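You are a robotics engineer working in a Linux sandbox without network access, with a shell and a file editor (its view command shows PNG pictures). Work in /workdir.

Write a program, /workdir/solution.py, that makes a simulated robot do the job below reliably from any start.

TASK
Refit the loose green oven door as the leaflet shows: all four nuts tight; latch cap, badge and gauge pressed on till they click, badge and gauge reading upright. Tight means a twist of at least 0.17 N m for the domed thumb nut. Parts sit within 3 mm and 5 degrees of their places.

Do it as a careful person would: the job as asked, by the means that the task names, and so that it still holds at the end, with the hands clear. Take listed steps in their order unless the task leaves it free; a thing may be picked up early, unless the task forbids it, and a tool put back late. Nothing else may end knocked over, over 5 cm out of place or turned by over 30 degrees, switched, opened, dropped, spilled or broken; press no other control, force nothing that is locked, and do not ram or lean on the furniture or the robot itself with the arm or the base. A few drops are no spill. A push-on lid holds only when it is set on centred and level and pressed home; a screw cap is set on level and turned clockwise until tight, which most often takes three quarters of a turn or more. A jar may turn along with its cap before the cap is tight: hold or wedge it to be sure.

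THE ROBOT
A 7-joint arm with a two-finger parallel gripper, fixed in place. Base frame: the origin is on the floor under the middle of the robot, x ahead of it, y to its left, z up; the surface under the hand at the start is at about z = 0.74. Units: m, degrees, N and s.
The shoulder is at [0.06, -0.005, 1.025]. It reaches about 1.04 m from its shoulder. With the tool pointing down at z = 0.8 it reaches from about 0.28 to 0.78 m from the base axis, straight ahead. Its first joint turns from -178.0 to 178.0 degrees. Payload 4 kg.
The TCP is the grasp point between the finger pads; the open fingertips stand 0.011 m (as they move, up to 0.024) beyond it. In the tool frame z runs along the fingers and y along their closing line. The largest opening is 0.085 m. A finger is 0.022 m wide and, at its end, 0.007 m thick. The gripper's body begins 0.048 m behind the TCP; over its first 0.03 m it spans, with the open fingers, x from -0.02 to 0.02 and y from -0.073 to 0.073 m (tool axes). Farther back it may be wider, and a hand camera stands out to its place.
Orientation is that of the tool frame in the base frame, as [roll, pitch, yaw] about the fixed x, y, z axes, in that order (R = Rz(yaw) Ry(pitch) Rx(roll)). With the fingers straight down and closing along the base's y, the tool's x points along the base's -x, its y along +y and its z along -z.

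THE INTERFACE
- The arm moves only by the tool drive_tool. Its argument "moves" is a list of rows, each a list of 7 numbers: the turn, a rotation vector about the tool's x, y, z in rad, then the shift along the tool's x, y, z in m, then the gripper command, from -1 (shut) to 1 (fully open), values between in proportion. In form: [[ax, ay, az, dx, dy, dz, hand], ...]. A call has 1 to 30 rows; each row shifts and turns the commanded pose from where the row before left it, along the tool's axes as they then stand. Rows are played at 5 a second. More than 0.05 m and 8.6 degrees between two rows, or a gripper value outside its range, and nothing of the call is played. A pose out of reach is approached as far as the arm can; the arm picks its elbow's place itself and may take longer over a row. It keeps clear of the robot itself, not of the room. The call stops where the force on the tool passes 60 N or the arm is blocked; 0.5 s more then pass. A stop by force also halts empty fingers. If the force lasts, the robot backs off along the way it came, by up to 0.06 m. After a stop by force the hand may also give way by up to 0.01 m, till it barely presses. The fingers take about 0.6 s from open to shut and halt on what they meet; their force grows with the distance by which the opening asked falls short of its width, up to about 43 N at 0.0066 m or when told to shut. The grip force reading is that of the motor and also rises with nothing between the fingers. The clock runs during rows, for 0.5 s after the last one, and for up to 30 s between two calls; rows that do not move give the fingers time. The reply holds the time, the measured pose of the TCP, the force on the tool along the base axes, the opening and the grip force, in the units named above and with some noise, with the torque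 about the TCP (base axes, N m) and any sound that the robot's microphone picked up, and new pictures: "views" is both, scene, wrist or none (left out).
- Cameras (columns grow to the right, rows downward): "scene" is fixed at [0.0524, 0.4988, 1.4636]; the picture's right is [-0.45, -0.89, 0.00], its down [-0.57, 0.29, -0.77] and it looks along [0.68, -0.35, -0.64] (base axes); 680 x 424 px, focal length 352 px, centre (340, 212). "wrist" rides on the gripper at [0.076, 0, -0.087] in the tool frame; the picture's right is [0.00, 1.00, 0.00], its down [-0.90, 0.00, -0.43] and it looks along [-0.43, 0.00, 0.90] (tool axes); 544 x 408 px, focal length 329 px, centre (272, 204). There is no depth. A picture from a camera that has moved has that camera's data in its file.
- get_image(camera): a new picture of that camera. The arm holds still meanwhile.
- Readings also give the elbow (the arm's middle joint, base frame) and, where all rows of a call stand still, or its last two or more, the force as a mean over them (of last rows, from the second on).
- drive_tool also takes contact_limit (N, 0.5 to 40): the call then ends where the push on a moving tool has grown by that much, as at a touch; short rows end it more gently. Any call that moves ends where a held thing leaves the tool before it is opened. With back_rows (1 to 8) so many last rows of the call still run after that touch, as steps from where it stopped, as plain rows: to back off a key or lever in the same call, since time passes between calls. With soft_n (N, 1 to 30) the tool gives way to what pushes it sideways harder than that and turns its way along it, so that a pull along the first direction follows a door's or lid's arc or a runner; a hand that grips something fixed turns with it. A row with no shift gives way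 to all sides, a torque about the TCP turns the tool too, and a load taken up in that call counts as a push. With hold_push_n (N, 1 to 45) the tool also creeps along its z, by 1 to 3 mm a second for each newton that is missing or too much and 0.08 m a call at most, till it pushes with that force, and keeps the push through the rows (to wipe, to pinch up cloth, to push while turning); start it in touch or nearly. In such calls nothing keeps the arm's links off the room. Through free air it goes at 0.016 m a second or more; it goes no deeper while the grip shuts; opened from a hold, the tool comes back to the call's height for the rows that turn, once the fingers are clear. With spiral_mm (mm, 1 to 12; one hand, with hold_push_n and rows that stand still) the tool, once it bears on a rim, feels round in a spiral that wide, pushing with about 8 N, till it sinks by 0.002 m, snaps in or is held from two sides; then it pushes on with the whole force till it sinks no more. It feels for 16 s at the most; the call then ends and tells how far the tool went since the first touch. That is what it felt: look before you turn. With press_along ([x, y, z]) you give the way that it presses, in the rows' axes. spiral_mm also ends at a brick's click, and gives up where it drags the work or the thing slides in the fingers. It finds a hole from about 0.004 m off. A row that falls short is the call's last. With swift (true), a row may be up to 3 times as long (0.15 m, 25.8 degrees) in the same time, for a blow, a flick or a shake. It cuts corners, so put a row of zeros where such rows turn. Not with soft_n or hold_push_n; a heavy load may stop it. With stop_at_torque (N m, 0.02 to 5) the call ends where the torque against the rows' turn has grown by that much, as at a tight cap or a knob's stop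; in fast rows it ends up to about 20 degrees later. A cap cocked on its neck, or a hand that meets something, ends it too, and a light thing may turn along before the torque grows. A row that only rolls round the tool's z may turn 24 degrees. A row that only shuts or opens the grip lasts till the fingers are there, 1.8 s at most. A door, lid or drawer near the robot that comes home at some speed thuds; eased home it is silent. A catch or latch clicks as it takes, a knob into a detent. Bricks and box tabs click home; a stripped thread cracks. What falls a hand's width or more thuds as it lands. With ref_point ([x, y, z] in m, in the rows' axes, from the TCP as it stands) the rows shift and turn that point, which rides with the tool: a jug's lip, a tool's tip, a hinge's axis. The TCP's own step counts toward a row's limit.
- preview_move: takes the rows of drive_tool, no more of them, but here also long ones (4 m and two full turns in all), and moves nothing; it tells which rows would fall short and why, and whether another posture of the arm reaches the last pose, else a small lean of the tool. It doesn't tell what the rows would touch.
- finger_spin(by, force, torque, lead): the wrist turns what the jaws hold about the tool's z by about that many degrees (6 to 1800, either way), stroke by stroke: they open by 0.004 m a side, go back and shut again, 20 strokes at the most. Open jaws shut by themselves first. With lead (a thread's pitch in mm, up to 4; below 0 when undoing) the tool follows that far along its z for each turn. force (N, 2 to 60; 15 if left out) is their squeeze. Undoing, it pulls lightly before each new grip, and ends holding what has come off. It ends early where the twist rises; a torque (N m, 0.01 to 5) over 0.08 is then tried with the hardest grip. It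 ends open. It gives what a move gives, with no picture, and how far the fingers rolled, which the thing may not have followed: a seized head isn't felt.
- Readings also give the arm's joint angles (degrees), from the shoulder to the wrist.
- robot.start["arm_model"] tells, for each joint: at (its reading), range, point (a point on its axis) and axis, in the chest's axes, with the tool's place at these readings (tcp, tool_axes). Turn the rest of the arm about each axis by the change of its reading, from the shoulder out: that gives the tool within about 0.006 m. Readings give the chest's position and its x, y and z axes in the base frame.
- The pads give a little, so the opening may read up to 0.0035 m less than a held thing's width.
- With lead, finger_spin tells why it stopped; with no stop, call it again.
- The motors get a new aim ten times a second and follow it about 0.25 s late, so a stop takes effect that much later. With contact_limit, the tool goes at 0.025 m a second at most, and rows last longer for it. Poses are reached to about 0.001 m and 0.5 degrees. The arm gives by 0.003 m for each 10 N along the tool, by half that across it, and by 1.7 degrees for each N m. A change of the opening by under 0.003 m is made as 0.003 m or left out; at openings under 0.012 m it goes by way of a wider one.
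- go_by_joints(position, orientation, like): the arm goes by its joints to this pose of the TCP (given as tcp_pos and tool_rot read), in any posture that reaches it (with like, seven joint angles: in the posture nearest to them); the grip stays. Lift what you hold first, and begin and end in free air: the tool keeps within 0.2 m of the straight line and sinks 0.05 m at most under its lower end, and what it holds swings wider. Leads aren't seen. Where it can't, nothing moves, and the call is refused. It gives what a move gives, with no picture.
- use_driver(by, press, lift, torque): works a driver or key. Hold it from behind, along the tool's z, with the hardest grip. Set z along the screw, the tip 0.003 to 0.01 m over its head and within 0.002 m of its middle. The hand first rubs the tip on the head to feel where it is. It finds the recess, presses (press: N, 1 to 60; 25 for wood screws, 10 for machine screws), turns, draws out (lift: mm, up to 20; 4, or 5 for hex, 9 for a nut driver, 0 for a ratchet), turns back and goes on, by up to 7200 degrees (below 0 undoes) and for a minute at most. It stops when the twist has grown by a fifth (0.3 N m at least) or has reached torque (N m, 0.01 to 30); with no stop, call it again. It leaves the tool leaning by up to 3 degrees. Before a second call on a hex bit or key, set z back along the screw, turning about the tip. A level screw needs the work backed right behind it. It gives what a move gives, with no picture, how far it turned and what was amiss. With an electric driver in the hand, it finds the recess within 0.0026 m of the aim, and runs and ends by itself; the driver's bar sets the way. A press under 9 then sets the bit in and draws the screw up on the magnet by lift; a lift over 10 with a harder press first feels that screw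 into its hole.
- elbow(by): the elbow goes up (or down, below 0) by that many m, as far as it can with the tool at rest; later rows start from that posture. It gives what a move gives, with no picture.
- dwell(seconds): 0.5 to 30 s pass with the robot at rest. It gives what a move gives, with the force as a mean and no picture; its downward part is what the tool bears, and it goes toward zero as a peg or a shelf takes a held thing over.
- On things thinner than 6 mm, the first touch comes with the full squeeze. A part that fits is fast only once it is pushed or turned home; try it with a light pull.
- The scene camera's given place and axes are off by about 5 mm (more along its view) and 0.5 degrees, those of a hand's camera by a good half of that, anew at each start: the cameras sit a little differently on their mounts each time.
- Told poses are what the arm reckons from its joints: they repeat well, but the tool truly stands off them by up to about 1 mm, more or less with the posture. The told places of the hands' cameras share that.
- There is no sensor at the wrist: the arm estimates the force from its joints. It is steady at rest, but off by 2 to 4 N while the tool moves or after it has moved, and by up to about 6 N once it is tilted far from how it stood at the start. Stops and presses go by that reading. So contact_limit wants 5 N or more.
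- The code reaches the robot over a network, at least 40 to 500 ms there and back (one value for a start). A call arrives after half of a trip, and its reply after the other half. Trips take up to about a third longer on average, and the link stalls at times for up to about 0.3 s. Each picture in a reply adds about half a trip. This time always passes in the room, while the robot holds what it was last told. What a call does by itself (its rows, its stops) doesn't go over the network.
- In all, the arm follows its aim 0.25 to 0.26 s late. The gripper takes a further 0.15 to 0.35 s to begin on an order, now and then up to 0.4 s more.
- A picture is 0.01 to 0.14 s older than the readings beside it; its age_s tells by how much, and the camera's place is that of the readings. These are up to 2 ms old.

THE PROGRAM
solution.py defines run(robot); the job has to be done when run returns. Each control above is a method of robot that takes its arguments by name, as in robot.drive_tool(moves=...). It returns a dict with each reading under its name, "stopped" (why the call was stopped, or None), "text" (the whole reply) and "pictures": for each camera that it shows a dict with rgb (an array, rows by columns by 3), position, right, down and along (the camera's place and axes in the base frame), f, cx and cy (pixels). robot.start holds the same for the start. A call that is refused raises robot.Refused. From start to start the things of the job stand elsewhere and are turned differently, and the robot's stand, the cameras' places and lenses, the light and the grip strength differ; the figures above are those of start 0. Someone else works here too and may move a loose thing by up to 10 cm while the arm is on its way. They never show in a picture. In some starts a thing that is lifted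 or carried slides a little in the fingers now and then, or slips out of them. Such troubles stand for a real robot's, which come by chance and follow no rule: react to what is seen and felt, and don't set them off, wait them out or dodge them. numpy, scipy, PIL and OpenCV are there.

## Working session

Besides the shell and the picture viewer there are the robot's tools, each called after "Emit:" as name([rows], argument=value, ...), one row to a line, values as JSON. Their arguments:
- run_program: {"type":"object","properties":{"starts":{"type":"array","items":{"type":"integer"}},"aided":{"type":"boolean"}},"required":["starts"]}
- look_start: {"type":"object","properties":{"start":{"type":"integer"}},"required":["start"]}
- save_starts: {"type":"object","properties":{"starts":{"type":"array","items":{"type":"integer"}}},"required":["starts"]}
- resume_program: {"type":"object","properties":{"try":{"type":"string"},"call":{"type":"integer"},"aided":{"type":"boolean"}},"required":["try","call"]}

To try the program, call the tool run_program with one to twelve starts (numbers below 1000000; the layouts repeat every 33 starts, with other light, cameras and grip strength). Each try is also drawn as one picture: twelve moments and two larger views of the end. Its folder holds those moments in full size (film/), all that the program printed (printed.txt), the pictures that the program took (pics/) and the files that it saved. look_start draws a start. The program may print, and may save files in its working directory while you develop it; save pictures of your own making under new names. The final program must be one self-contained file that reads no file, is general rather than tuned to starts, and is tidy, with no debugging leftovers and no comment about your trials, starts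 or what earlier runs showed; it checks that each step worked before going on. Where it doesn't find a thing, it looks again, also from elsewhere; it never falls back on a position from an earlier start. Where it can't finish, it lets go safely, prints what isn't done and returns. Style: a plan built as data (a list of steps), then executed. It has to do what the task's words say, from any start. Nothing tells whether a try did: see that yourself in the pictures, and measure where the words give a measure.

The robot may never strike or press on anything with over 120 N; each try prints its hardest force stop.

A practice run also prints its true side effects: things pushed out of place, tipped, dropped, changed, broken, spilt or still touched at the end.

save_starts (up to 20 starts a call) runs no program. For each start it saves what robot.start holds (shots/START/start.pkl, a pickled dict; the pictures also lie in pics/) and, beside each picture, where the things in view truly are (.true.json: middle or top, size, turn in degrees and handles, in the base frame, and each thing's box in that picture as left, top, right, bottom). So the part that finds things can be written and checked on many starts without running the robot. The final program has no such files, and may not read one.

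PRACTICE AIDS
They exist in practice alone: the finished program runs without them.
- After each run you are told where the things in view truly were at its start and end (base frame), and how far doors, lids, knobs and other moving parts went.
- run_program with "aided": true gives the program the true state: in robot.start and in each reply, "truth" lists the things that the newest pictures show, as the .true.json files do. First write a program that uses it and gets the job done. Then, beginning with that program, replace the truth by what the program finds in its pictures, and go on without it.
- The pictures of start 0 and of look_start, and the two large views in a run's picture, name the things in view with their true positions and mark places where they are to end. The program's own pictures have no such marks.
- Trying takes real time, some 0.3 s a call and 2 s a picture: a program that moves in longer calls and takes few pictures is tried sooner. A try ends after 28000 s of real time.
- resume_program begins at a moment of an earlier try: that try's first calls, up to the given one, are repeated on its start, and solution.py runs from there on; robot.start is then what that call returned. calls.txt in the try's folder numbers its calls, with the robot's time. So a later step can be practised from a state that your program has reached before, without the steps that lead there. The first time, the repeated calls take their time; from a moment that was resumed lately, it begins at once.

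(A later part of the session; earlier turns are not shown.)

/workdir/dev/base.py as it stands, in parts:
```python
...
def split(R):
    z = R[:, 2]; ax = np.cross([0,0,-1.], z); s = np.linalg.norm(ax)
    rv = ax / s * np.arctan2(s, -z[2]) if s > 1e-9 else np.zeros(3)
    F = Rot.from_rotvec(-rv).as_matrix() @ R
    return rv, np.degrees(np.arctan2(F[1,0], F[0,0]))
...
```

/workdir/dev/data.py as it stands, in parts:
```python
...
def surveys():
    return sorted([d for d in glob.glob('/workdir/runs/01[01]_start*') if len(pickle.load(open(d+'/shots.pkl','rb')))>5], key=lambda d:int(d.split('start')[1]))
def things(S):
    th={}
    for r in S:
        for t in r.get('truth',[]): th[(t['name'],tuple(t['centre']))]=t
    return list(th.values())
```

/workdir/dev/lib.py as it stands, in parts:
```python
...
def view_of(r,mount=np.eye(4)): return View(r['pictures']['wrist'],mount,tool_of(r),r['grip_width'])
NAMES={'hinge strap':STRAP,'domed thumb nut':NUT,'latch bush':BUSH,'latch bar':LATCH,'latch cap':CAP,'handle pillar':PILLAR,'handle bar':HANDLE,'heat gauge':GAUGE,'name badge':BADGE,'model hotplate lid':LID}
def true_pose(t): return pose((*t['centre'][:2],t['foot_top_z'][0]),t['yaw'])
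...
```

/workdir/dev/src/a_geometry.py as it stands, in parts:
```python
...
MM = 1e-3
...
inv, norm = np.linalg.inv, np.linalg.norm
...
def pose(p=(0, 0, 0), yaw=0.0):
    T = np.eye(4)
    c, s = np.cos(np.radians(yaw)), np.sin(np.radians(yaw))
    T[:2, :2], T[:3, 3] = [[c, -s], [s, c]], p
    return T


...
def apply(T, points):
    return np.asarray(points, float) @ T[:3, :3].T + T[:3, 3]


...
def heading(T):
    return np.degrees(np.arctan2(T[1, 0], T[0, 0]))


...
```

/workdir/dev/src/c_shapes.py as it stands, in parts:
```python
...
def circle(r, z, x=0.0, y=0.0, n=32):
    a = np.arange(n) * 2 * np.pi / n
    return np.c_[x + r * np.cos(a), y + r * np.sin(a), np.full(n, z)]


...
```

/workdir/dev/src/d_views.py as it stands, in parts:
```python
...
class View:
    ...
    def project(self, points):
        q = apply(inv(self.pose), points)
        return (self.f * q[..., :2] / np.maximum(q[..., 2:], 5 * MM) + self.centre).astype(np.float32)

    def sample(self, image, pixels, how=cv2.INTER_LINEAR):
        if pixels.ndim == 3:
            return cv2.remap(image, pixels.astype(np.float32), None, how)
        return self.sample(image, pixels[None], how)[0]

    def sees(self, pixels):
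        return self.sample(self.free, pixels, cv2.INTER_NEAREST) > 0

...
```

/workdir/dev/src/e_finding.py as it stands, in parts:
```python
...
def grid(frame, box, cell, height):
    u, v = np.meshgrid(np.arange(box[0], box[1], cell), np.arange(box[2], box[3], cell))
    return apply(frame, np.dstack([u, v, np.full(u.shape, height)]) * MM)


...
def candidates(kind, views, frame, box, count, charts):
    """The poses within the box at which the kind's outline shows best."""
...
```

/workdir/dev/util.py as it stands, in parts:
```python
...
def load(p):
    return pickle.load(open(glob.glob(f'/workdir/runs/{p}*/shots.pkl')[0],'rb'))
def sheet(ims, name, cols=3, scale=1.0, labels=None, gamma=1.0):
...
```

```bash
cd /workdir; cat dev/src/e_finding.py dev/lib.py dev/data.py dev/util.py dev/collect.py dev/t_cal.py dev/t_det.py
```

```text
# ---------------------------------------------------------------- finding things

def grid(frame, box, cell, height):
    u, v = np.meshgrid(np.arange(box[0], box[1], cell), np.arange(box[2], box[3], cell))
    return apply(frame, np.dstack([u, v, np.full(u.shape, height)]) * MM)


def spot_door(views, centre, reach, cell):
    """The door's rough pose near centre, by its colour, with its long edge facing the robot."""
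    points = grid(pose((*centre[:2], TABLE)), (-reach, reach, -reach, reach), cell, DOOR_TOP - 6)
    green, seen = np.zeros((2, *points.shape[:2]), np.float32)
    for view in views:
        rgb = cv2.GaussianBlur(view.rgb, (0, 0), 1.0) + 8
        tint, light, pixels = np.log(rgb[..., 1] / rgb[..., 0]), rgb.mean(2), view.project(points)
        tint -= np.median(tint[light >= np.percentile(light, 75)])
        green += view.sample(np.clip((tint - 0.03) / 0.12, 0, 1), pixels) * view.sees(pixels)
        seen += view.sees(pixels)
    green = np.where(seen > 0, green / np.maximum(seen, 1), 0.3).astype(np.float32)
    x, y = np.meshgrid(*[np.arange(-(280 // cell), 280 // cell + 1) * cell] * 2)
    best = -1.0, None
    for yaw in np.arange(0, 180, 1.5):
        c, s = np.cos(np.radians(yaw)), np.sin(np.radians(yaw))
        outside = np.maximum(abs(x * c + y * s) - 195, abs(y * c - x * s) - 135)
        body = np.clip(0.5 - outside / cell, 0, 1)
        border = (1 - body) * (outside < 24)
        match = cv2.filter2D(green, -1, body / body.sum() - 0.6 * border / border.sum())
        if match.max() > best[0]:
            best = match.max(), pose((*points.reshape(-1, 3)[match.argmax(), :2], TABLE), yaw)
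    match, door = best
    return door @ pose(yaw=0 if door[:3, 1] @ (door[:3, 3] - SHOULDER) > 0 else 180), match


def chart(views, points):
    """The directions of edges on a level plane, as doubled angles, averaged over the views."""
    total, seen = np.zeros((*points.shape[:2], 2), np.float32), np.full(points.shape[:2], 0.4, np.float32)
    for view in views:
        pixels = view.project(points)
        flat = view.sample(view.rgb, pixels)
        gx, gy = cv2.Scharr(flat, -1, 1, 0) / 32, cv2.Scharr(flat, -1, 0, 1) / 32
        xx, yy, xy = (gx * gx).mean(2), (gy * gy).mean(2), (gx * gy).mean(2)
        ray = view.pose[:3, 3] - points
        weight = cv2.erode(view.sees(pixels).astype(np.float32), None) * (ray[..., 2] / norm(ray, axis=2)) ** 4
        steepest = cv2.dilate(xx + yy, np.ones((5, 5), np.uint8))
        total += np.dstack([xx - yy, 2 * xy]) * (2 * weight / (xx + yy + steepest + 24.0))[..., None]
        seen += weight
    return total / seen[..., None]


def stencil(kind, yaw, cell):
    """What chart shows of a kind's outline, as a filter; a bar's ends count nearly as much as its sides."""
    half = int(norm(kind.outline[0][:, :2], axis=1).max() / cell) + 3
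    kernel = np.zeros((2 * half + 1, 2 * half + 1, 2), np.float32)
    for line in kind.outline:
        for a, b in zip(line / cell, np.roll(line, -1, 0) / cell):
            length, angle = norm(b - a), np.arctan2(b[1] - a[1], b[0] - a[0])
            weight = 1 + 0.6 * kind.length / kind.width * np.sin(angle) ** 2
            n, doubled = int(length * 2) + 1, 2 * (angle + np.radians(yaw))
            x, y, _ = (apply(pose(yaw=yaw), np.linspace(a, b, n, endpoint=False)) + half).round().astype(int).T
            np.add.at(kernel, (y, x), -weight * length / n * np.array([np.cos(doubled), np.sin(doubled)]))
    return kernel / norm(kernel, axis=2).sum()


def candidates(kind, views, frame, box, count, charts):
    """The poses within the box at which the kind's outline shows best."""
    level, cell = kind.outline[0][0, 2], 2.0 if kind.length else 1.0
    if level not in charts:
        charts[level] = chart(views, grid(frame, box, 1.0, level))
    field = cv2.GaussianBlur(charts[level], (0, 0), 0.6 * cell)[::int(cell), ::int(cell)]
    yaws = np.arange(0, 180, 4.0) if kind.length else [0.0]
    best, best_yaw = np.full(field.shape[:2], -1.0), np.zeros(field.shape[:2])
    for yaw in yaws:
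        kernel = stencil(kind, yaw, cell)
        match = sum(cv2.filter2D(field[..., i], -1, kernel[..., i], borderType=cv2.BORDER_CONSTANT) for i in (0, 1))
        best_yaw[match > best] = yaw
        best = np.maximum(best, match)
    found = []
    for _ in range(count):
        row, column = np.unravel_index(best.argmax(), best.shape)
        found.append((frame @ pose(((box[0] + column * cell) * MM, (box[2] + row * cell) * MM, 0), best_yaw[row, column]), best.max()))
        cv2.circle(best, (int(column), int(row)), int(12 / cell), -1.0, -1)
    return found


import glob
for f in sorted(glob.glob('/workdir/dev/src/*.py')): exec(compile(open(f).read(),f,'exec'))
from util import sheet
from data import *
import time, sys
def tool_of(r): return screw(r['tcp_pos'], Rot.from_euler('xyz', r['tool_rot'], degrees=True).as_rotvec())
def view_of(r,mount=np.eye(4)): return View(r['pictures']['wrist'],mount,tool_of(r),r['grip_width'])
NAMES={'hinge strap':STRAP,'domed thumb nut':NUT,'latch bush':BUSH,'latch bar':LATCH,'latch cap':CAP,'handle pillar':PILLAR,'handle bar':HANDLE,'heat gauge':GAUGE,'name badge':BADGE,'model hotplate lid':LID}
def true_pose(t): return pose((*t['centre'][:2],t['foot_top_z'][0]),t['yaw'])
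def overlay(v,items,box=None,scale=3,pad=15,gamma=0.85,mask=False):
    uv=np.vstack([v.edges(s,T)[1] for s,T in items]+[np.zeros((0,2))])
    if box is None:
        if not len(uv): return np.zeros((10,10,3),np.uint8)
        box=np.r_[uv.min(0)-pad,uv.max(0)+pad]
    x0,y0,x1,y1=np.clip(np.array(box).astype(int),0,[543,407,544,408])
    rgb=v.rgb.copy()
    if mask: rgb[cv2.dilate(v.free,None)>v.free]=(0,255,255)
    im=cv2.resize((255*(rgb[y0:y1,x0:x1].clip(0,255)/255.)**gamma).astype(np.uint8),None,fx=scale,fy=scale,interpolation=cv2.INTER_CUBIC)
    for q in ((uv-[x0,y0]+.5)*scale-.5): cv2.circle(im,(int(q[0]*16),int(q[1]*16)),8,(255,0,255),-1,cv2.LINE_AA,4)
    return im
import pickle, glob, numpy as np
def surveys():
    return sorted([d for d in glob.glob('/workdir/runs/01[01]_start*') if len(pickle.load(open(d+'/shots.pkl','rb')))>5], key=lambda d:int(d.split('start')[1]))
def things(S):
    th={}
    for r in S:
        for t in r.get('truth',[]): th[(t['name'],tuple(t['centre']))]=t
    return list(th.values())
import pickle, numpy as np, cv2, glob
def load(p):
    return pickle.load(open(glob.glob(f'/workdir/runs/{p}*/shots.pkl')[0],'rb'))
def sheet(ims, name, cols=3, scale=1.0, labels=None, gamma=1.0):
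    out=[]
    for i,im in enumerate(ims):
        im=np.ascontiguousarray(im[...,::-1]) if im.ndim==3 else cv2.cvtColor(im,cv2.COLOR_GRAY2BGR)
        if gamma!=1: im=(255*(im/255.)**gamma).astype(np.uint8)
        if scale!=1: im=cv2.resize(im,None,fx=scale,fy=scale,interpolation=cv2.INTER_CUBIC if scale>1 else cv2.INTER_AREA)
        cv2.putText(im,str(labels[i] if labels is not None else i),(3,14),0,0.5,(0,255,255),1)
        out.append(im)
    h=max(i.shape[0] for i in out); w=max(i.shape[1] for i in out)
    out=[cv2.copyMakeBorder(i,0,h-i.shape[0],0,w-i.shape[1],0) for i in out]
    while len(out)%cols: out.append(np.zeros_like(out[0]))
    cv2.imwrite(f'/workdir/tmp/{name}.png',np.vstack([np.hstack(out[i:i+cols]) for i in range(0,len(out),cols)]))
import time, pickle
def find_door(pics):
    cell=0.008
    xs=np.arange(-0.4,1.1,cell); ys=np.arange(-1.0,1.0,cell)
    X,Y=np.meshgrid(xs,ys); P=np.dstack([X,Y,np.full_like(X,0.77)])
    num=np.zeros(X.shape,np.float32); den=num.copy()
    for p in pics:
        im=cv2.GaussianBlur(p['rgb'].astype(np.float32),(0,0),1.2)+8
        g=np.log(im[...,1]/im[...,0]); 
        lum=im.mean(2); ref=np.median(g[lum>np.median(lum)])
        g=np.clip((g-ref-0.03)/0.12,0,1).astype(np.float32)
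        A=np.array([p['right'],p['down'],p['along']]); q=(P-p['position'])@A.T; z=np.maximum(q[...,2],1e-3)
        uv=np.stack([p['f']*q[...,0]/z+p['cx']-.5,p['f']*q[...,1]/z+p['cy']-.5],-1).astype(np.float32)
        num+=cv2.remap(g,uv,None,cv2.INTER_LINEAR); den+=cv2.remap(np.ones_like(g),uv,None,cv2.INTER_LINEAR)
    G=np.where(den>0.5,num/np.maximum(den,.5),0.3).astype(np.float32)
    k=np.arange(-36,37)*cell; U,V=np.meshgrid(k,k); best=(-1,)
    for yaw in range(0,180,3):
        c,s=np.cos(np.radians(yaw)),np.sin(np.radians(yaw))
        d=np.maximum(abs(U*c+V*s)-0.195,abs(-U*s+V*c)-0.135)
        a=(d<0).astype(np.float32); b=((d>0)&(d<0.03)).astype(np.float32)
        R=cv2.filter2D(G,-1,a/a.sum()-0.6*b/b.sum())
        i=np.unravel_index(R.argmax(),R.shape)
        if R[i]>best[0]: best=(R[i],X[i],Y[i],yaw-180)
    return best
SURVEY=[(0,-90,0,18,400),(-300,170,45,18,340),(-320,30,80,18,350),(-270,-110,110,18,340),(-100,-40,110,15,240),(-60,-110,40,15,250),
        (70,20,-30,15,240),(100,-100,-110,15,240),(270,-110,-110,18,340),(320,30,-80,18,350),(300,170,-45,18,340)]
def run(robot):
    t0=time.time(); arm=Arm(robot); shots=[{k:v for k,v in robot.start.items()}]
    s,x,y,yaw=find_door([robot.start['pictures']['scene']])
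    door=pose((x,y,TABLE),yaw)
    if door[:2,1]@(door[:2,3]-SHOULDER[:2])<0: door=door@pose(yaw=180)
    #,s,x,y,heading(door),time.time()-t0)
    try:
        for i,(u,v,yaw,lean,d) in enumerate(SURVEY):
            T=vantage(apply(door,(u*MM,v*MM,0.02)),heading(door)+90+yaw,lean,d*MM)
            if i==0:
                print('unwind',arm.unwind(bearing(downward(door[:3,3],0))) is not None,arm.reply['t'],np.round(arm.at[:3,3],2),[round(j) for j in arm.reply['joint angles']])
            r=arm.go(T,rest=1,views='wrist'); shots.append(r)
            if i==10: print(i,r['t'],round(time.time()-t0,1),np.round(T[:3,3],2),round(winding(T)),[round(j) for j in r['joint angles']],np.round((arm.at-T)[:3,3]*1000,1))
    finally:
        pickle.dump(shots,open('shots.pkl','wb'))
from lib import *
out={}
for d in surveys():
    S=pickle.load(open(d+'/shots.pkl','rb')); t0=time.time()
    door0,m0=spot_door([View(S[0]['pictures']['scene'])],(0.35,0.05),850,8)
    V=[view_of(r) for r in S[1:]]
    door1,m1=spot_door(V,door0[:3,3],400,4); t1=time.time()
    door,mount,m=calibrate(V,door1)
    td=[t for t in things(S) if t['name']=='loose oven door'][0]; Tt=true_pose(td)
    e=lambda T:np.round([*(inv(Tt)@T)[:2,3]*1000,heading(inv(Tt)@T)],1)
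    own=np.array([((v.pose-v.told@mount)[:3,3]*1000) for v in V])
    print(d[-10:],'%.2f %.2f %.2f'%(m0,m1,m),e(door0),e(door1),e(door),'mount',np.round(mount[:3,3]*1000,1),np.round(turn_of(mount)*1000,0),'own',own.std(0).round(2),'%.1f %.1f'%(t1-t0,time.time()-t1))
    out[d]=(door,mount,[v.pose for v in V])
pickle.dump(out,open('cal.pkl','wb'))
from lib import *
cal=pickle.load(open('cal.pkl','rb')); rec=[]
BOX=(-500,500,-250,350)
for d in surveys():
    S=pickle.load(open(d+'/shots.pkl','rb')); door,mount,poses=cal[d]
    V=[view_of(r,mount) for r in S[1:]]
    TH=[(NAMES[t['name']],true_pose(t)) for t in things(S) if t['name'] in NAMES]
    charts={}; t0=time.time(); line=d[-10:]+' '
    for k in KINDS:
        C=candidates(k,V,door,BOX,14,charts)
        tr=[T for kk,T in TH if kk is k]; lab=[]
        for T,s in C:
            o=min(TH,key=lambda x:norm(x[1][:2,3]-T[:2,3])); dist=norm(o[1][:2,3]-T[:2,3])
            lab.append('T' if o[0] is k and dist<0.007 else 'o' if dist<0.02 else '.')
            rec.append((d,k.name,T,s,lab[-1],o[0].name))
        lab=''.join(lab); ok=lab.count('T')>=len(tr)
        line+=' %s:%s%s'%(k.name.split()[-1][:3] if k is not LATCH else 'lat',lab[:lab.rfind('T')+1],'' if ok else '!MISS')+'(%.2f)'%C[max(lab.rfind('T'),0)][1]
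    print(line,'%.1fs'%(time.time()-t0))
    if d.endswith('start0'):
        c=charts[9.0]; h=np.dstack([(np.degrees(np.arctan2(c[...,1],c[...,0]))%360)/2,np.full(c.shape[:2],200),np.clip(norm(c,axis=2)*400,0,255)]).astype(np.uint8)
        sheet([cv2.cvtColor(h,cv2.COLOR_HSV2RGB)[::-1]],'a',1)
pickle.dump(rec,open('cand.pkl','wb'))
```

View /workdir/start0/pics/000_scene.png

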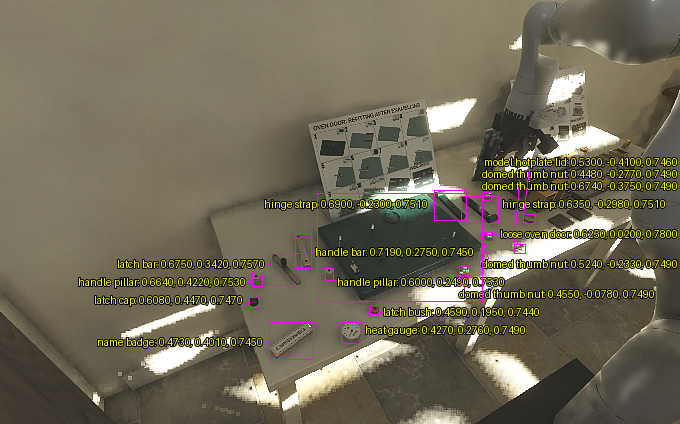

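```bash
cd /workdir/dev; cat > t_sh.py <<'E'
from lib import *
d=surveys()[0]; S=pickle.load(open(d+'/shots.pkl','rb'))
sheet([r['pictures']['wrist']['rgb'] for r in S[1:]],'a',3,0.9)
for t in things(S): print(t)
E
python t_sh.py | cut -c1-330; cat exp2.py | head -120
```

```text
{'name': 'hinge strap', 'centre': [0.69, -0.23, 0.751], 'size': [0.138, 0.03, 0.022], 'yaw': -5.0, 'tilt': 0, 'foot_top_z': [0.74, 0.762]}
{'name': 'hinge strap', 'centre': [0.635, -0.298, 0.751], 'size': [0.138, 0.03, 0.022], 'yaw': 180.0, 'tilt': 0, 'foot_top_z': [0.74, 0.762]}
{'name': 'handle pillar', 'centre': [0.664, 0.422, 0.753], 'size': [0.02, 0.019, 0.026], 'yaw': -58.0, 'tilt': 0, 'foot_top_z': [0.74, 0.766]}
{'name': 'handle pillar', 'centre': [0.6, 0.249, 0.753], 'size': [0.02, 0.019, 0.026], 'yaw': 4.0, 'tilt': 0, 'foot_top_z': [0.74, 0.766]}
{'name': 'handle bar', 'centre': [0.719, 0.275, 0.745], 'size': [0.132, 0.02, 0.011], 'yaw': -10.0, 'tilt': 0, 'foot_top_z': [0.74, 0.751]}
{'name': 'latch bush', 'centre': [0.459, 0.195, 0.744], 'size': [0.022, 0.021, 0.008], 'yaw': -121.0, 'tilt': 0, 'foot_top_z': [0.74, 0.748]}
{'name': 'latch bar', 'centre': [0.675, 0.342, 0.757], 'size': [0.13, 0.016, 0.034], 'yaw': 13.0, 'tilt': 0, 'foot_top_z': [0.74, 0.774]}
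{'name': 'domed thumb nut', 'centre': [0.524, -0.233, 0.749], 'size': [0.025, 0.024, 0.018], 'yaw': -4.0, 'tilt': 0, 'foot_top_z': [0.74, 0.758]}
{'name': 'domed thumb nut', 'centre': [0.674, -0.375, 0.749], 'size': [0.025, 0.024, 0.018], 'yaw': -114.0, 'tilt': 0, 'foot_top_z': [0.74, 0.758]}
{'name': 'domed thumb nut', 'centre': [0.455, -0.078, 0.749], 'size': [0.025, 0.024, 0.018], 'yaw': -13.0, 'tilt': 0, 'foot_top_z': [0.74, 0.758]}
{'name': 'domed thumb nut', 'centre': [0.448, -0.277, 0.749], 'size': [0.025, 0.024, 0.018], 'yaw': 170.0, 'tilt': 0, 'foot_top_z': [0.74, 0.758]}
{'name': 'latch cap', 'centre': [0.608, 0.447, 0.747], 'size': [0.022, 0.022, 0.015], 'yaw': 7.0, 'tilt': 0, 'foot_top_z': [0.74, 0.755]}
{'name': 'name badge', 'centre': [0.473, 0.401, 0.745], 'size': [0.1, 0.028, 0.01], 'yaw': -76.0, 'tilt': 0, 'foot_top_z': [0.74, 0.75]}
{'name': 'heat gauge', 'centre': [0.427, 0.276, 0.749], 'size': [0.044, 0.044, 0.018], 'yaw': -66.0, 'tilt': 0, 'foot_top_z': [0.74, 0.758]}
{'name': 'loose oven door', 'centre': [0.625, 0.02, 0.78], 'size': [0.39, 0.27, 0.08], 'yaw': -90.0, 'tilt': 0, 'foot_top_z': [0.74, 0.82]}
{'name': 'model hotplate lid', 'centre': [0.53, -0.41, 0.746], 'size': [0.031, 0.031, 0.011], 'yaw': -88.0, 'tilt': 0, 'foot_top_z': [0.74, 0.751]}
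{'name': 'leaflet', 'centre': [0.884, -0.057, 0.873], 'size': [0.42, 0.193, 0.265], 'yaw': -89.0, 'tilt': 0, 'foot_top_z': [0.74, 1.005]}
{'name': 'model hotplate lid', 'centre': [0.6, -0.41, 0.746], 'size': [0.031, 0.031, 0.011], 'yaw': -87.0, 'tilt': 0, 'foot_top_z': [0.74, 0.751]}
{'name': 'model wallpaper wall', 'centre': [0.766, -0.515, 0.843], 'size': [0.25, 0.007, 0.196], 'yaw': -90.0, 'tilt': 2, 'foot_top_z': [0.745, 0.941]}

MM=1e-3
def tip(w):
    return (11+np.sqrt(57.1**2-(w/2-5)**2)-43.8)*MM
def H(w): return 2*w/85-1
def brief(r, tag=''):
    print(tag, 't',r['t'],'p',r['tcp_pos'],'rot',r['tool_rot'],'F',r['force'],'M',r['ft_torque'],'w',r['grip_width'],'J',[round(j) for j in r['joint angles']],'stop',(r['stopped'] or '')[:90], {k:v for k,v in r.items() if k not in ('t','tcp_pos','tool_rot','force','ft_torque','grip_width','grip_force','stopped','text','pictures','truth','joint angles','elbow','chest position','chest axes','mean force','arm_model',"joints allow a turn about the tool's z of")})
# name, width, grasp x, target u, v, base z, lowest fingertip above base
STEPS=[('hinge strap',22.4,-15,154.3,75,34,2),('hinge strap',22.4,-15,154.3,-75,34,2),
       ('domed thumb nut',25,0,135,75,45,2),
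       ('latch bush',21.4,0,-95,-60,34,1.5),('latch bar',13.5,40,-147.2,-60,42,1.5),('latch cap',22,0,-95,-60,50,2),
       ('handle pillar',19.6,0,-172,25,34,8),('handle pillar',19.6,0,-72,25,34,8),('handle bar',19,0,-120.8,25,60,2),
       ('domed thumb nut',25,0,-172,25,71,2),
       ('heat gauge',44,0,25,70,34,7),('name badge',28,0,25,-85,34,2)]
def run(robot):
    a = Arm(robot)
    rng=np.random.default_rng(int(abs(robot.start['pictures']['scene']['position'][0])*1e5))
    T = {}
    for t in robot.start['truth']: T.setdefault(t['name'], []).append(t)
    door=T['loose oven door'][0]; c=np.array(door['centre']); c[2]=0.74; dy=door['yaw']
    a.home([c[0]-0.05, c[1], 1.0], 0)
    nuts=0
    try:
      for name,w,gx,u,v,z,low in STEPS:
        t=T[name].pop(); p=np.array(t['centre']); p[2]=0.74; yaw=t['yaw']
        print('=====',name,p,yaw)
        long=name in('hinge strap','latch bar','handle bar','name badge','heat gauge')
        tgt=c+Rz(dy)@np.array([u+gx,v,z])*MM
        if long:
            k=min((0,180),key=lambda k:max(abs(wrap(yaw+k-azim(p))),abs(wrap(dy+k-azim(tgt)))))
            y0,y1=yaw+k,dy+k
        else: y0=azim(p); y1=dy+(90 if 'cap' not in name else 180)
        a.hand=1
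        g=p+Rz(yaw)@[gx*MM,0,0]
        a.go([*g[:2],0.9],down(y0))
        r=a.go([*g[:2],0.82],down(y0),still=2,views='wrist')
        t=min([t for t in r['truth'] if t['name']==name],key=lambda t:np.linalg.norm(np.array(t['centre'])-p))
        if np.linalg.norm(np.array(t['centre'][:2])-p[:2])>0.002: print('MOVED',t)
        p=np.array(t['centre']); p[2]=0.74
        if long: y0+=t['yaw']-yaw
        yaw=t['yaw']; g=p+Rz(yaw)@[gx*MM,0,0]
        a.hand=H(w+16); h=tip(w)+low*MM
        a.go(g+[0,0,0.08],down(y0),still=2)
        a.go(g+[0,0,h],down(y0),step=0.02,still=1)
        a.hand=-1
        brief(a.take(robot.drive_tool(moves=[[0,0,0,0,0,0,-1]],views='wrist')),'shut')
        a.go(g+[0,0,0.14],down(y0))
        off=np.r_[rng.normal(0,1.0,2),0]*MM; print('offset',off*1000)
        tgt=tgt+off
        a.go([*tgt[:2],0.88],down(y1))
        up={'hinge strap':20,'domed thumb nut':9,'latch bush':24,'latch bar':16,'latch cap':8,'handle pillar':46,'handle bar':20,'heat gauge':4,'name badge':5}[name]*MM
        brief(a.go(tgt+[0,0,h+up+0.006],down(y1),still=2,views='wrist'),'hover')
        r=a.go(tgt+[0,0,h-0.003],down(y1),step=0.003,contact_limit=6); brief(r,'set')
        above=lambda:(a.p[2]-tgt[2]-h)*1000
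        print('above seat mm',above())
        press=name in('latch cap','heat gauge','name badge')
        if above()>up*1000-1.0:
            r=a.take(robot.drive_tool(moves=[[0,0,0,0,0,0,-1]]*3,hold_push_n=10,spiral_mm=4,views='wrist')); brief(r,'spiral')
            print('above seat mm',above(),'lateral',(a.p-tgt+off)[:2]*1000)
        if name=='domed thumb nut':
            nuts+=1
            for i in range(4 if nuts==1 else 0):
                r=a.take(robot.finger_spin(by=1800,force=15,torque=0.25,lead=1.0)); brief(r,'spin')
                print('above seat mm',above())
                if r['stopped'] or len(r)>16: print(r['text'])
                if r['stopped']: break
            if nuts==2:
                r=a.take(robot.drive_tool(moves=[[0,0,0.4,0,0,0,-1]]*6,hold_push_n=5)); brief(r,'turn'); print('above seat mm',above())
                for i in range(10):
                    a.take(robot.drive_tool(moves=[[0,0,0,0,0,0,H(33)]]+[[0,0,-0.4,0,0,0,H(33)]]*12+[[0,0,0,0,0,0,H(22.5)]]))
                    r=a.take(robot.drive_tool(moves=[[0,0,0.4,0,0,0.00006,H(22.5)]]*12,stop_at_torque=0.2)); brief(r,'turn'); print('above seat mm',above(),r['grip_force'])
                    if r['stopped']: break
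                r=a.take(robot.finger_spin(by=1800,force=15,torque=0.25,lead=1.0)); brief(r,'spin')
        elif press:
            for f in(15,30,44):
                r=a.take(robot.drive_tool(moves=[[0,0,0,0,0,0,-1]]*6,hold_push_n=f)); brief(r,'press %d'%f)
                print('above seat mm',above())
            a.take(robot.drive_tool(moves=[[0,0,0,0,0,-0.014,-1]]))
        a.hand=H(w+14)
        brief(a.take(robot.drive_tool(moves=[[0,0,0,0,0,0,a.hand]])),'open')
        r=a.take(robot.drive_tool(moves=[[0,0,0,0,0,-0.035,a.hand]]*2,views='wrist'))
        print([t for t in r['truth'] if t['name'] in(name,'loose oven door') and t['centre'][2]>0.765])
    finally:
        a.save()
```

View /workdir/tmp/a.png

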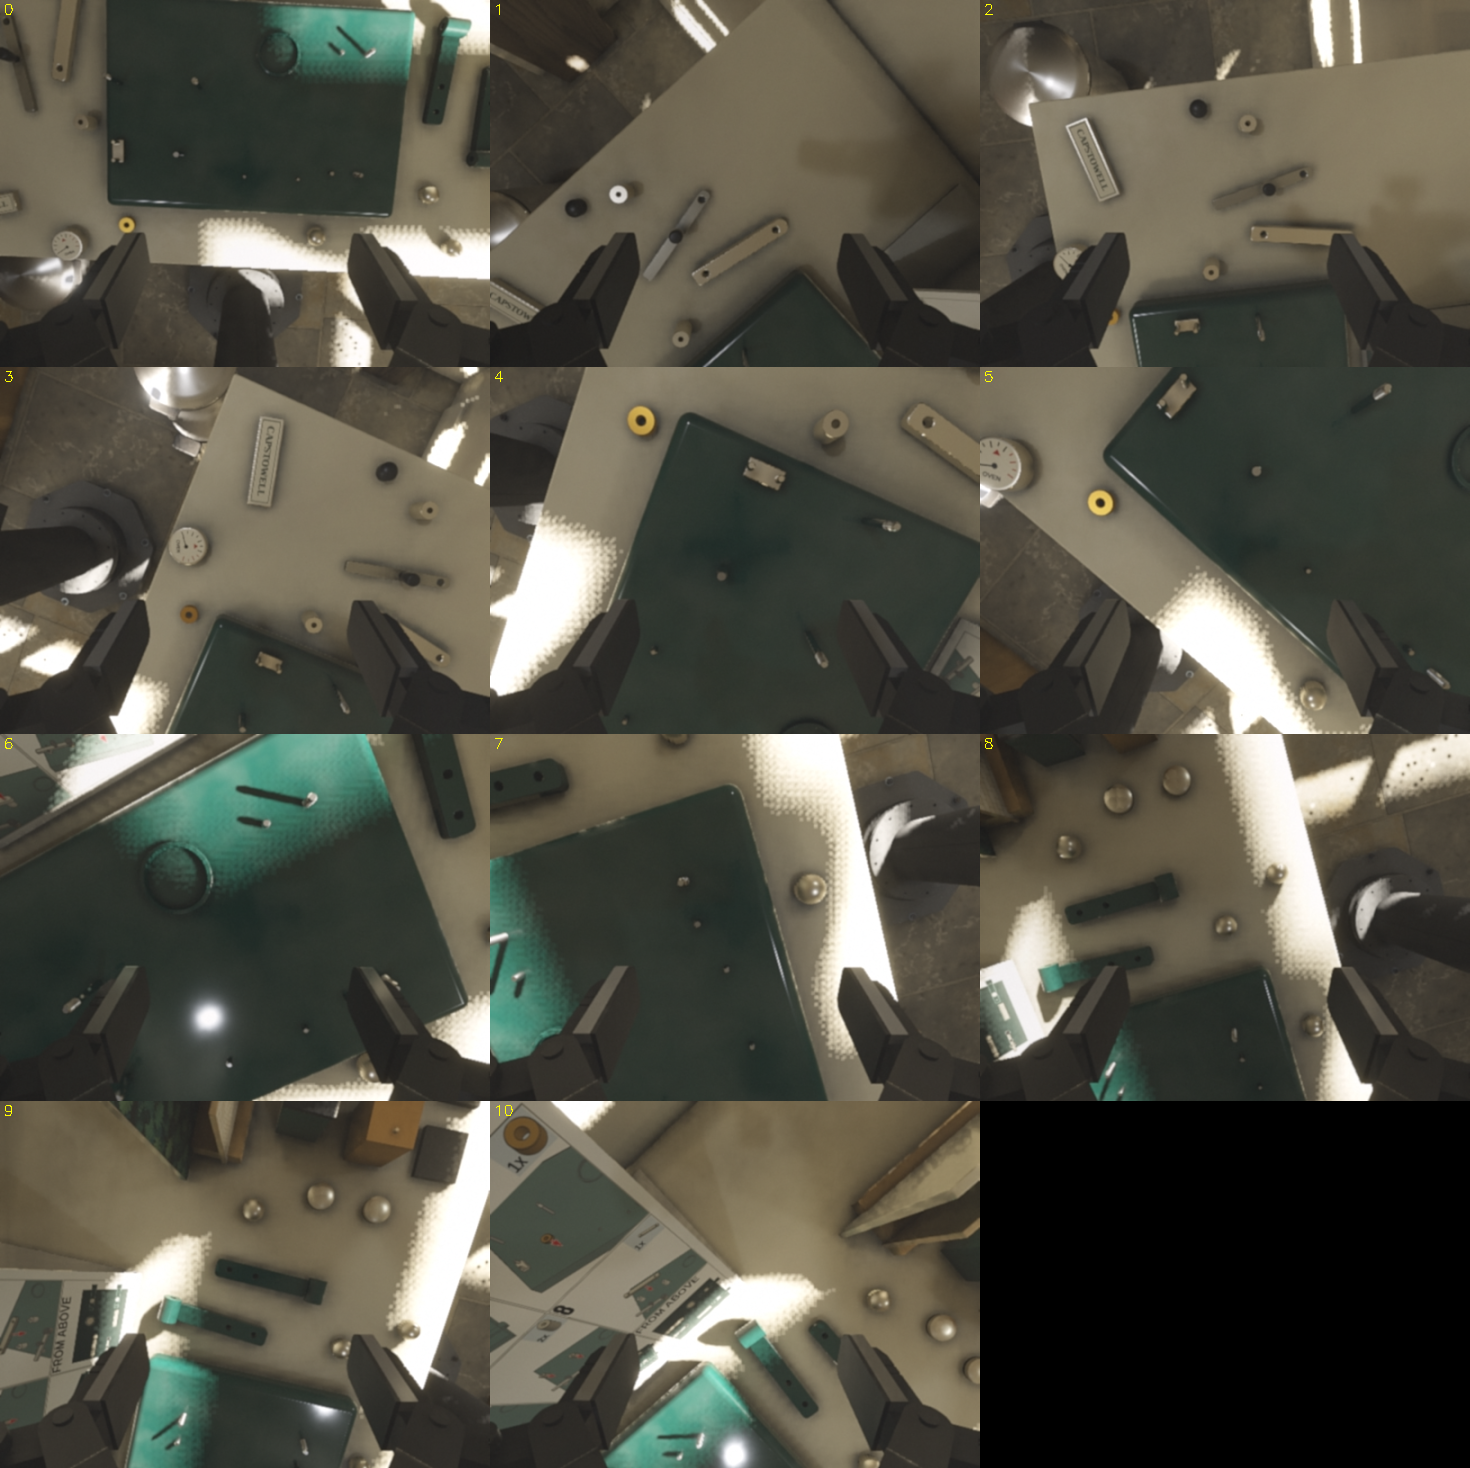

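```bash
cd /workdir/dev; cat > t_ver.py <<'E'
from lib import *
from multiprocessing import Pool
cv2.setNumThreads(1)
cal=pickle.load(open('cal.pkl','rb'))
BOX=(-500,500,-250,350)
def work(d):
    rec=[]
    S=pickle.load(open(d+'/shots.pkl','rb')); door,mount,poses=cal[d]
    V=[view_of(r,mount) for r in S[1:]]
    TH=[(NAMES[t['name']],true_pose(t)) for t in things(S) if t['name'] in NAMES]
    charts={}; t0=time.time()
    for k in KINDS:
        C=candidates(k,V,door,BOX,50 if k is NUT else 16,charts)
        for i,(T,s) in enumerate(C):
            q=apply(inv(door),T[:3,3])/MM
            if abs(q[0])<195 and abs(q[1])<135: continue
            vs=[v for v in V if v.sees(v.project(T[None,:3,3]))[0]]
            res=[fit(k.shape,T@pose(yaw=y),vs,ROUGH,blockers=[(DOOR[:1],door)]) for y in ((0,180) if k.length and k is not BADGE else (0,))]
            res.sort(key=lambda x:-x[1]); T,m=res[0]
            o=min(TH,key=lambda x:norm(x[1][:2,3]-T[:2,3])); dist=norm(o[1][:2,3]-T[:2,3])
            lab='T' if o[0] is k and dist<0.005 else 'o' if dist<0.02 else '.'
            rec.append(dict(d=d,k=k.name,T=T,s=s,m=m,m2=res[-1][1],lab=lab,o=o[0].name,dist=dist,dyaw=heading(inv(o[1])@T),rank=i,nv=len(vs)))
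    print(d[-10:],'%.1fs'%(time.time()-t0),flush=True)
    return rec
with Pool(2) as p: rec=sum(p.map(work,surveys()),[])
pickle.dump(rec,open('ver.pkl','wb'))
E
python t_ver.py | tr '\n' ' '; cat > t_ver2.py <<'E'
from lib import *
rec=pickle.load(open('ver.pkl','rb'))
for k in KINDS:
    R=[r for r in rec if r['k']==k.name]
    print('==',k.name)
    for lab in 'To.':
        X=sorted([r for r in R if r['lab']==lab],key=lambda r:r['m']*(1 if lab=='T' else -1))
        print('  ',lab,len(X),' '.join('%.2f/%.2f%s'%(r['m'],r['s'],('('+r['o'].split()[-1][:3]+')') if lab=='o' else '') for r in X[:9]))
    X=[r for r in R if r['lab']=='T']
    print('   err',np.round(np.percentile([r['dist']*1000 for r in X],[50,90,100]),1), 'flipped',sum(abs(r['dyaw'])>90 for r in X) if k.length else '', 'margin',np.round(sorted(r['m']-r['m2'] for r in X)[:5],2))
E
python t_ver2.py
```

```text
010_start0 14.5s 010_start4 16.2s 010_start1 13.9s 010_start6 20.1s 011_start7 16.3s 11_start10 13.4s 011_start9 18.1s 10_start13 14.8s 11_start18 18.6s 11_start15 21.0s 11_start22 13.9s 11_start17 20.6s 11_start25 12.9s 11_start34 17.1s 10_start32 16.4s 11_start38 12.9s == hinge strap
   T 34 0.42/0.16 0.46/0.19 0.47/0.27 0.48/0.23 0.52/0.20 0.52/0.36 0.53/0.24 0.53/0.30 0.54/0.36
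   o 126 0.51/0.20(str) 0.48/0.16(str) 0.48/0.23(str) 0.45/0.17(str) 0.45/0.18(str) 0.45/0.18(str) 0.44/0.18(str) 0.44/0.21(str) 0.43/0.21(str)
   . 96 0.48/0.22 0.47/0.27 0.45/0.22 0.44/0.21 0.44/0.19 0.44/0.17 0.43/0.20 0.43/0.20 0.43/0.21
   err [0.9 1.9 4.8] flipped 0 margin [0.12 0.13 0.14 0.16 0.17]
== nut
   T 65 0.18/0.14 0.18/0.17 0.19/0.24 0.19/0.22 0.20/0.18 0.20/0.19 0.21/0.15 0.21/0.14 0.21/0.16
   o 297 0.34/0.37(bus) 0.33/0.30(cap) 0.33/0.33(cap) 0.33/0.34(cap) 0.32/0.33(cap) 0.31/0.36(cap) 0.31/0.33(bus) 0.31/0.33(cap) 0.30/0.27(lid)
   . 432 0.31/0.25 0.30/0.21 0.30/0.23 0.29/0.25 0.29/0.23 0.29/0.24 0.29/0.23 0.29/0.21 0.29/0.22
   err [1.1 3.6 4.9] flipped  margin [0. 0. 0. 0. 0.]
== latch bush
   T 16 0.43/0.45 0.50/0.53 0.51/0.54 0.51/0.43 0.53/0.53 0.55/0.51 0.56/0.48 0.56/0.59 0.57/0.51
   o 135 0.47/0.35(cap) 0.47/0.39(cap) 0.46/0.35(cap) 0.46/0.35(cap) 0.45/0.29(cap) 0.43/0.35(cap) 0.43/0.34(cap) 0.43/0.24(cap) 0.43/0.28(cap)
   . 105 0.33/0.23 0.33/0.19 0.32/0.22 0.31/0.21 0.30/0.22 0.29/0.20 0.29/0.20 0.29/0.18 0.29/0.19
   err [0.7 1.5 2.2] flipped  margin [0. 0. 0. 0. 0.]
== latch bar
   T 19 0.42/0.21 0.43/0.20 0.44/0.20 0.44/0.18 0.45/0.18 0.47/0.22 0.47/0.18 0.49/0.21 0.50/0.27
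   o 124 0.34/0.20(bar) 0.30/0.23(bar) 0.30/0.22(bar) 0.29/0.20(bar) 0.28/0.17(str) 0.28/0.20(bar) 0.28/0.14(str) 0.28/0.19(str) 0.27/0.17(bar)
   . 112 0.41/0.16 0.39/0.18 0.39/0.19 0.38/0.18 0.38/0.19 0.37/0.17 0.36/0.22 0.36/0.14 0.36/0.16
   err [1.1 2.2 2.6] flipped 0 margin [0.07 0.08 0.09 0.11 0.14]
== latch cap
   T 16 0.43/0.45 0.49/0.46 0.51/0.50 0.52/0.50 0.53/0.46 0.54/0.52 0.54/0.51 0.54/0.41 0.55/0.51
   o 128 0.45/0.43(bus) 0.44/0.46(bus) 0.43/0.45(bus) 0.43/0.46(bus) 0.42/0.44(bus) 0.42/0.48(bus) 0.41/0.49(bus) 0.38/0.42(bus) 0.38/0.42(bus)
   . 112 0.28/0.26 0.27/0.27 0.26/0.29 0.26/0.29 0.26/0.25 0.25/0.24 0.25/0.20 0.25/0.23 0.25/0.30
   err [0.6 1.1 1.7] flipped  margin [0. 0. 0. 0. 0.]
== pillar
   T 32 0.38/0.46 0.40/0.36 0.40/0.47 0.41/0.37 0.41/0.41 0.42/0.38 0.43/0.39 0.43/0.33 0.43/0.44
   o 120 0.35/0.27(bus) 0.33/0.23(bus) 0.32/0.21(bus) 0.32/0.19(bus) 0.30/0.33(bus) 0.30/0.27(bus) 0.30/0.25(bus) 0.30/0.20(cap) 0.30/0.30(bus)
   . 89 0.27/0.14 0.24/0.13 0.24/0.14 0.24/0.13 0.24/0.16 0.23/0.15 0.22/0.14 0.22/0.14 0.22/0.15
   err [0.8 1.4 2. ] flipped  margin [0. 0. 0. 0. 0.]
== handle bar
   T 16 0.42/0.36 0.44/0.35 0.46/0.33 0.46/0.31 0.47/0.34 0.47/0.32 0.48/0.34 0.50/0.33 0.51/0.30
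   o 167 0.44/0.20(bar) 0.43/0.21(bar) 0.43/0.21(bar) 0.42/0.15(bar) 0.42/0.25(bar) 0.42/0.22(bad) 0.40/0.19(bar) 0.40/0.19(bar) 0.40/0.22(bar)
   . 73 0.44/0.14 0.42/0.17 0.41/0.15 0.41/0.18 0.39/0.14 0.39/0.16 0.39/0.16 0.38/0.16 0.38/0.16
   err [1.1 2.  2.2] flipped 0 margin [0.01 0.01 0.01 0.01 0.01]
== gauge
   T 18 0.24/0.19 0.30/0.50 0.30/0.47 0.34/0.48 0.35/0.52 0.39/0.59 0.39/0.54 0.40/0.50 0.40/0.49
   o 112 0.29/0.18(gau) 0.29/0.18(gau) 0.29/0.17(gau) 0.28/0.13(gau) 0.28/0.16(gau) 0.27/0.16(gau) 0.24/0.18(gau) 0.23/0.19(gau) 0.23/0.24(lid)
   . 95 0.25/0.15 0.22/0.15 0.22/0.15 0.21/0.14 0.21/0.14 0.21/0.19 0.21/0.16 0.20/0.15 0.20/0.14
   err [0.7 1.8 3.2] flipped  margin [0. 0. 0. 0. 0.]
== badge
   T 24 0.38/0.16 0.40/0.35 0.44/0.15 0.45/0.16 0.45/0.39 0.45/0.16 0.47/0.15 0.47/0.14 0.48/0.39
   o 123 0.44/0.16(bad) 0.42/0.15(bad) 0.42/0.19(bad) 0.40/0.16(bad) 0.40/0.23(str) 0.40/0.24(str) 0.40/0.17(bad) 0.39/0.18(bad) 0.38/0.20(str)
   . 109 0.38/0.20 0.38/0.20 0.37/0.17 0.36/0.19 0.36/0.21 0.34/0.16 0.34/0.14 0.34/0.15 0.34/0.15
   err [1.2 3.9 5. ] flipped 15 margin [0. 0. 0. 0. 0.]
== hotplate lid
   T 32 0.28/0.42 0.32/0.41 0.32/0.26 0.37/0.40 0.37/0.41 0.38/0.42 0.38/0.40 0.39/0.45 0.39/0.43
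   o 130 0.32/0.24(nut) 0.30/0.25(lid) 0.28/0.31(nut) 0.28/0.31(nut) 0.28/0.32(nut) 0.28/0.29(nut) 0.28/0.33(nut) 0.28/0.29(nut) 0.28/0.22(nut)
   . 94 0.26/0.20 0.25/0.24 0.25/0.22 0.25/0.23 0.25/0.23 0.25/0.20 0.25/0.22 0.24/0.22 0.24/0.18
   err [1.6 2.5 2.8] flipped  margin [0. 0. 0. 0. 0.]
```

```bash
cd /workdir/dev; cat > t_nut.py <<'E'
from lib import *
cal=pickle.load(open('cal.pkl','rb')); ims=[];lab=[]
for d in surveys():
    S=pickle.load(open(d+'/shots.pkl','rb')); door,mount,poses=cal[d]
    V=[view_of(r,mount) for r in S[1:]]
    TH=[(NAMES[t['name']],true_pose(t)) for t in things(S) if t['name'] in NAMES]
    for k,T in [x for x in TH if x[0] is NUT][:2]:
        pts=grid(T,(-30,30,-30,30),0.4,6)
        vs=[v for v in V if v.sees(v.project(T[None,:3,3]))[0]]
        vs.sort(key=lambda v:norm(v.pose[:3,3]-T[:3,3]))
        P=[v.sample(v.rgb,v.project(pts),cv2.INTER_CUBIC).clip(0,255) for v in vs]
        for p in P[:2]+[np.mean(P,0)]:
            p=p.astype(np.uint8).copy()
            for a in range(0,360,30): cv2.circle(p,(int(75+31*np.cos(np.radians(a))),int(75+31*np.sin(np.radians(a)))),0,(255,0,255),1)
            ims.append(p); lab.append(d.split('start')[1])
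sheet(ims,'a',12,0.85,lab)
E
python t_nut.py
```

```text
(no output)
```

View /workdir/tmp/a.png

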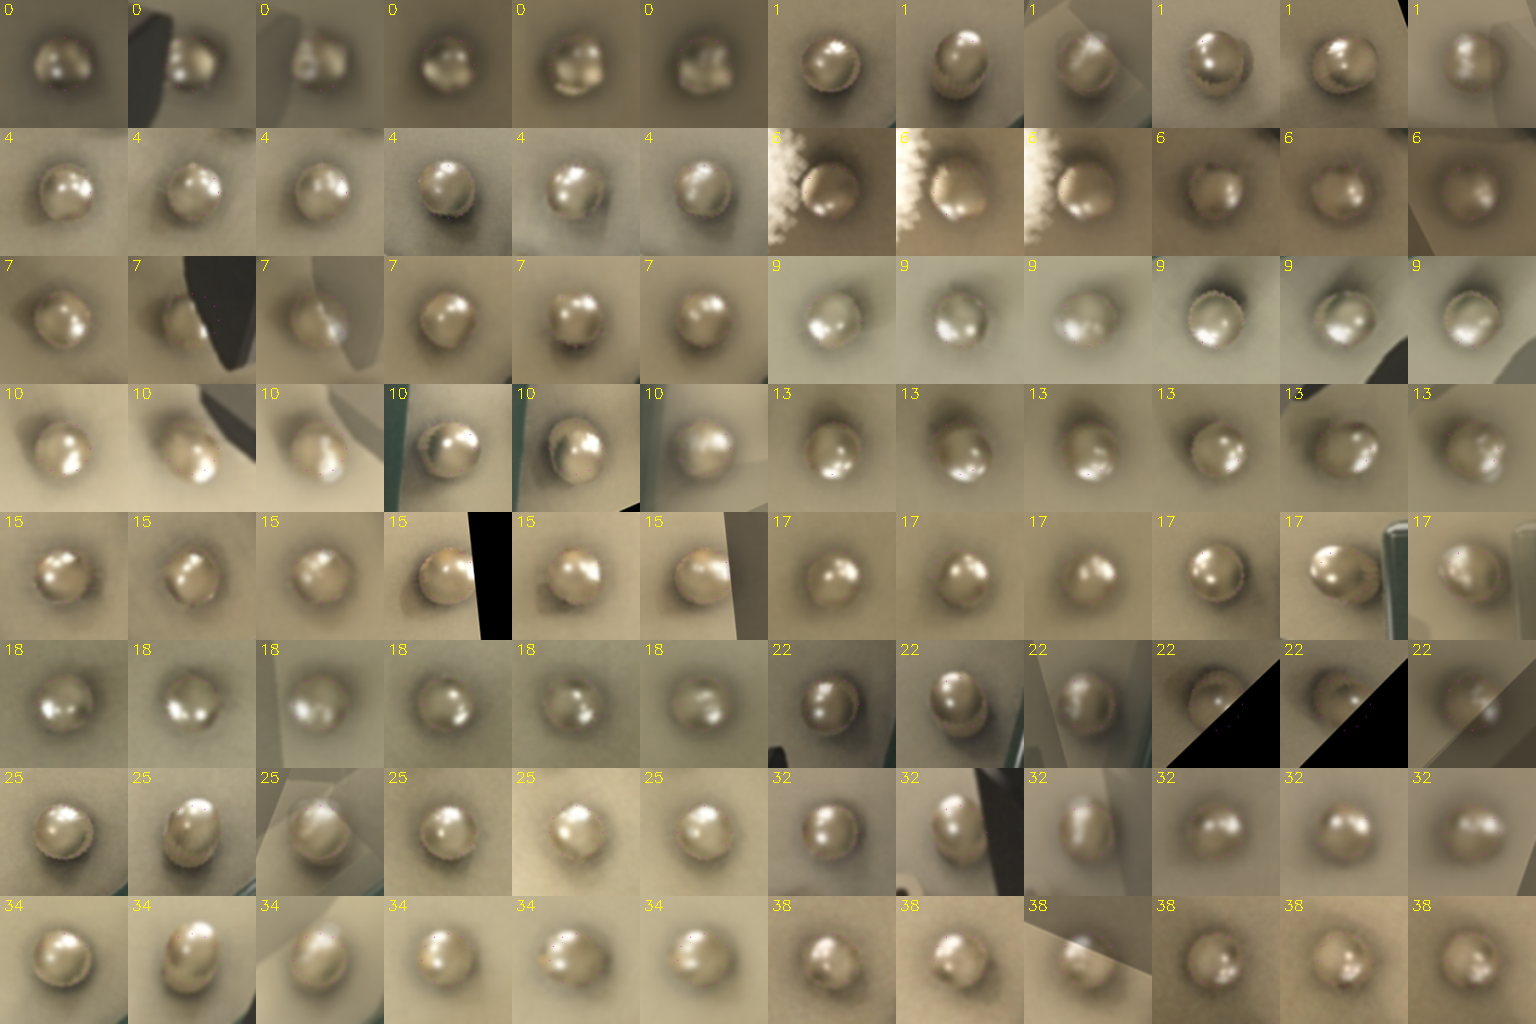

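```bash
cd /workdir/dev; cat > t_nut2.py <<'E'
from lib import *
cal=pickle.load(open('cal.pkl','rb')); BOX=(-500,500,-250,350)
out={}
for d in surveys():
    S=pickle.load(open(d+'/shots.pkl','rb')); door,mount,poses=cal[d]
    V=[view_of(r,mount) for r in S[1:]]
    TH=[(t['name'],inv(door)@true_pose(t)) for t in things(S) if t['name'] in NAMES]
    pts=grid(door,BOX,1.0,8)
    tot=np.zeros((*pts.shape[:2],2),np.float32); seen=np.full(pts.shape[:2],0.05,np.float32)
    for v in V:
        px=v.project(pts); m=cv2.erode(v.sees(px).astype(np.float32),None)
        L=np.log(v.sample(v.rgb,px).mean(2)+10)
        bl=lambda s:cv2.GaussianBlur(L*m,(0,0),s)/(cv2.GaussianBlur(m,(0,0),s)+1e-6)
        ray=v.pose[:3,3]-pts; w=m*(ray[...,2]/norm(ray,axis=2))**6
        tot+=np.dstack([np.clip(L-bl(12),-.3,.3),np.clip(bl(1.2)-bl(3.5),-.12,.12)])*w[...,None]; seen+=w
    out[d]=(tot/seen[...,None],TH)
pickle.dump(out,open('rel.pkl','wb'))
y,x=np.mgrid[-30:31,-30:31]; r=np.hypot(x,y).round()
for name in NAMES:
  if NAMES[name].length: continue
  P=[]
  for d,(R,TH) in out.items():
    for n,T in TH:
        if n==name:
            c=cv2.getRectSubPix(R[...,0].copy(),(61,61),(T[0,3]*1000-BOX[0],T[1,3]*1000-BOX[2])); P.append([c[r==i].mean() for i in range(0,30,2)])
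  print(name,(np.mean(P,0)*100).round().astype(int),(np.std(P,0)*100).round().astype(int))
sheet([np.clip(128+400*out[d][0][::-1,:,0],0,255).astype(np.uint8) for d in list(out)[:6]],'a',2,0.75)
E
python t_nut2.py
```

```text
domed thumb nut [  8   9  11   9   3  -3  -8 -13 -12  -8  -3   0   2   3   3] [7 6 5 5 4 3 3 3 3 2 2 2 2 1 1]
latch bush [-29 -29 -20  -2  -1  -5 -11  -7  -2   2   4   5   5   5   4] [0 0 4 6 7 4 1 2 1 1 1 2 2 2 1]
latch cap [-29 -28 -28 -28 -27 -25  -9   3   6   9  10  10   9   8   7] [1 1 1 1 2 2 2 2 2 2 2 2 2 2 3]
handle pillar [ 3  4  5  4  1 -3 -7 -8 -6 -3 -1  1  2  3  3] [12  9  5  4  4  3  2  2  2  2  2  2  2  2  2]
heat gauge [  5   6   6   8  10  11  12  13  14  13   6  -2 -11 -14 -12] [8 5 2 2 2 2 2 2 2 3 2 2 4 4 3]
model hotplate lid [  6   6   6   7   9  10  10   6  -9 -17 -13  -7  -3   1   2] [3 3 4 4 4 4 4 4 2 4 3 3 2 2 2]
```

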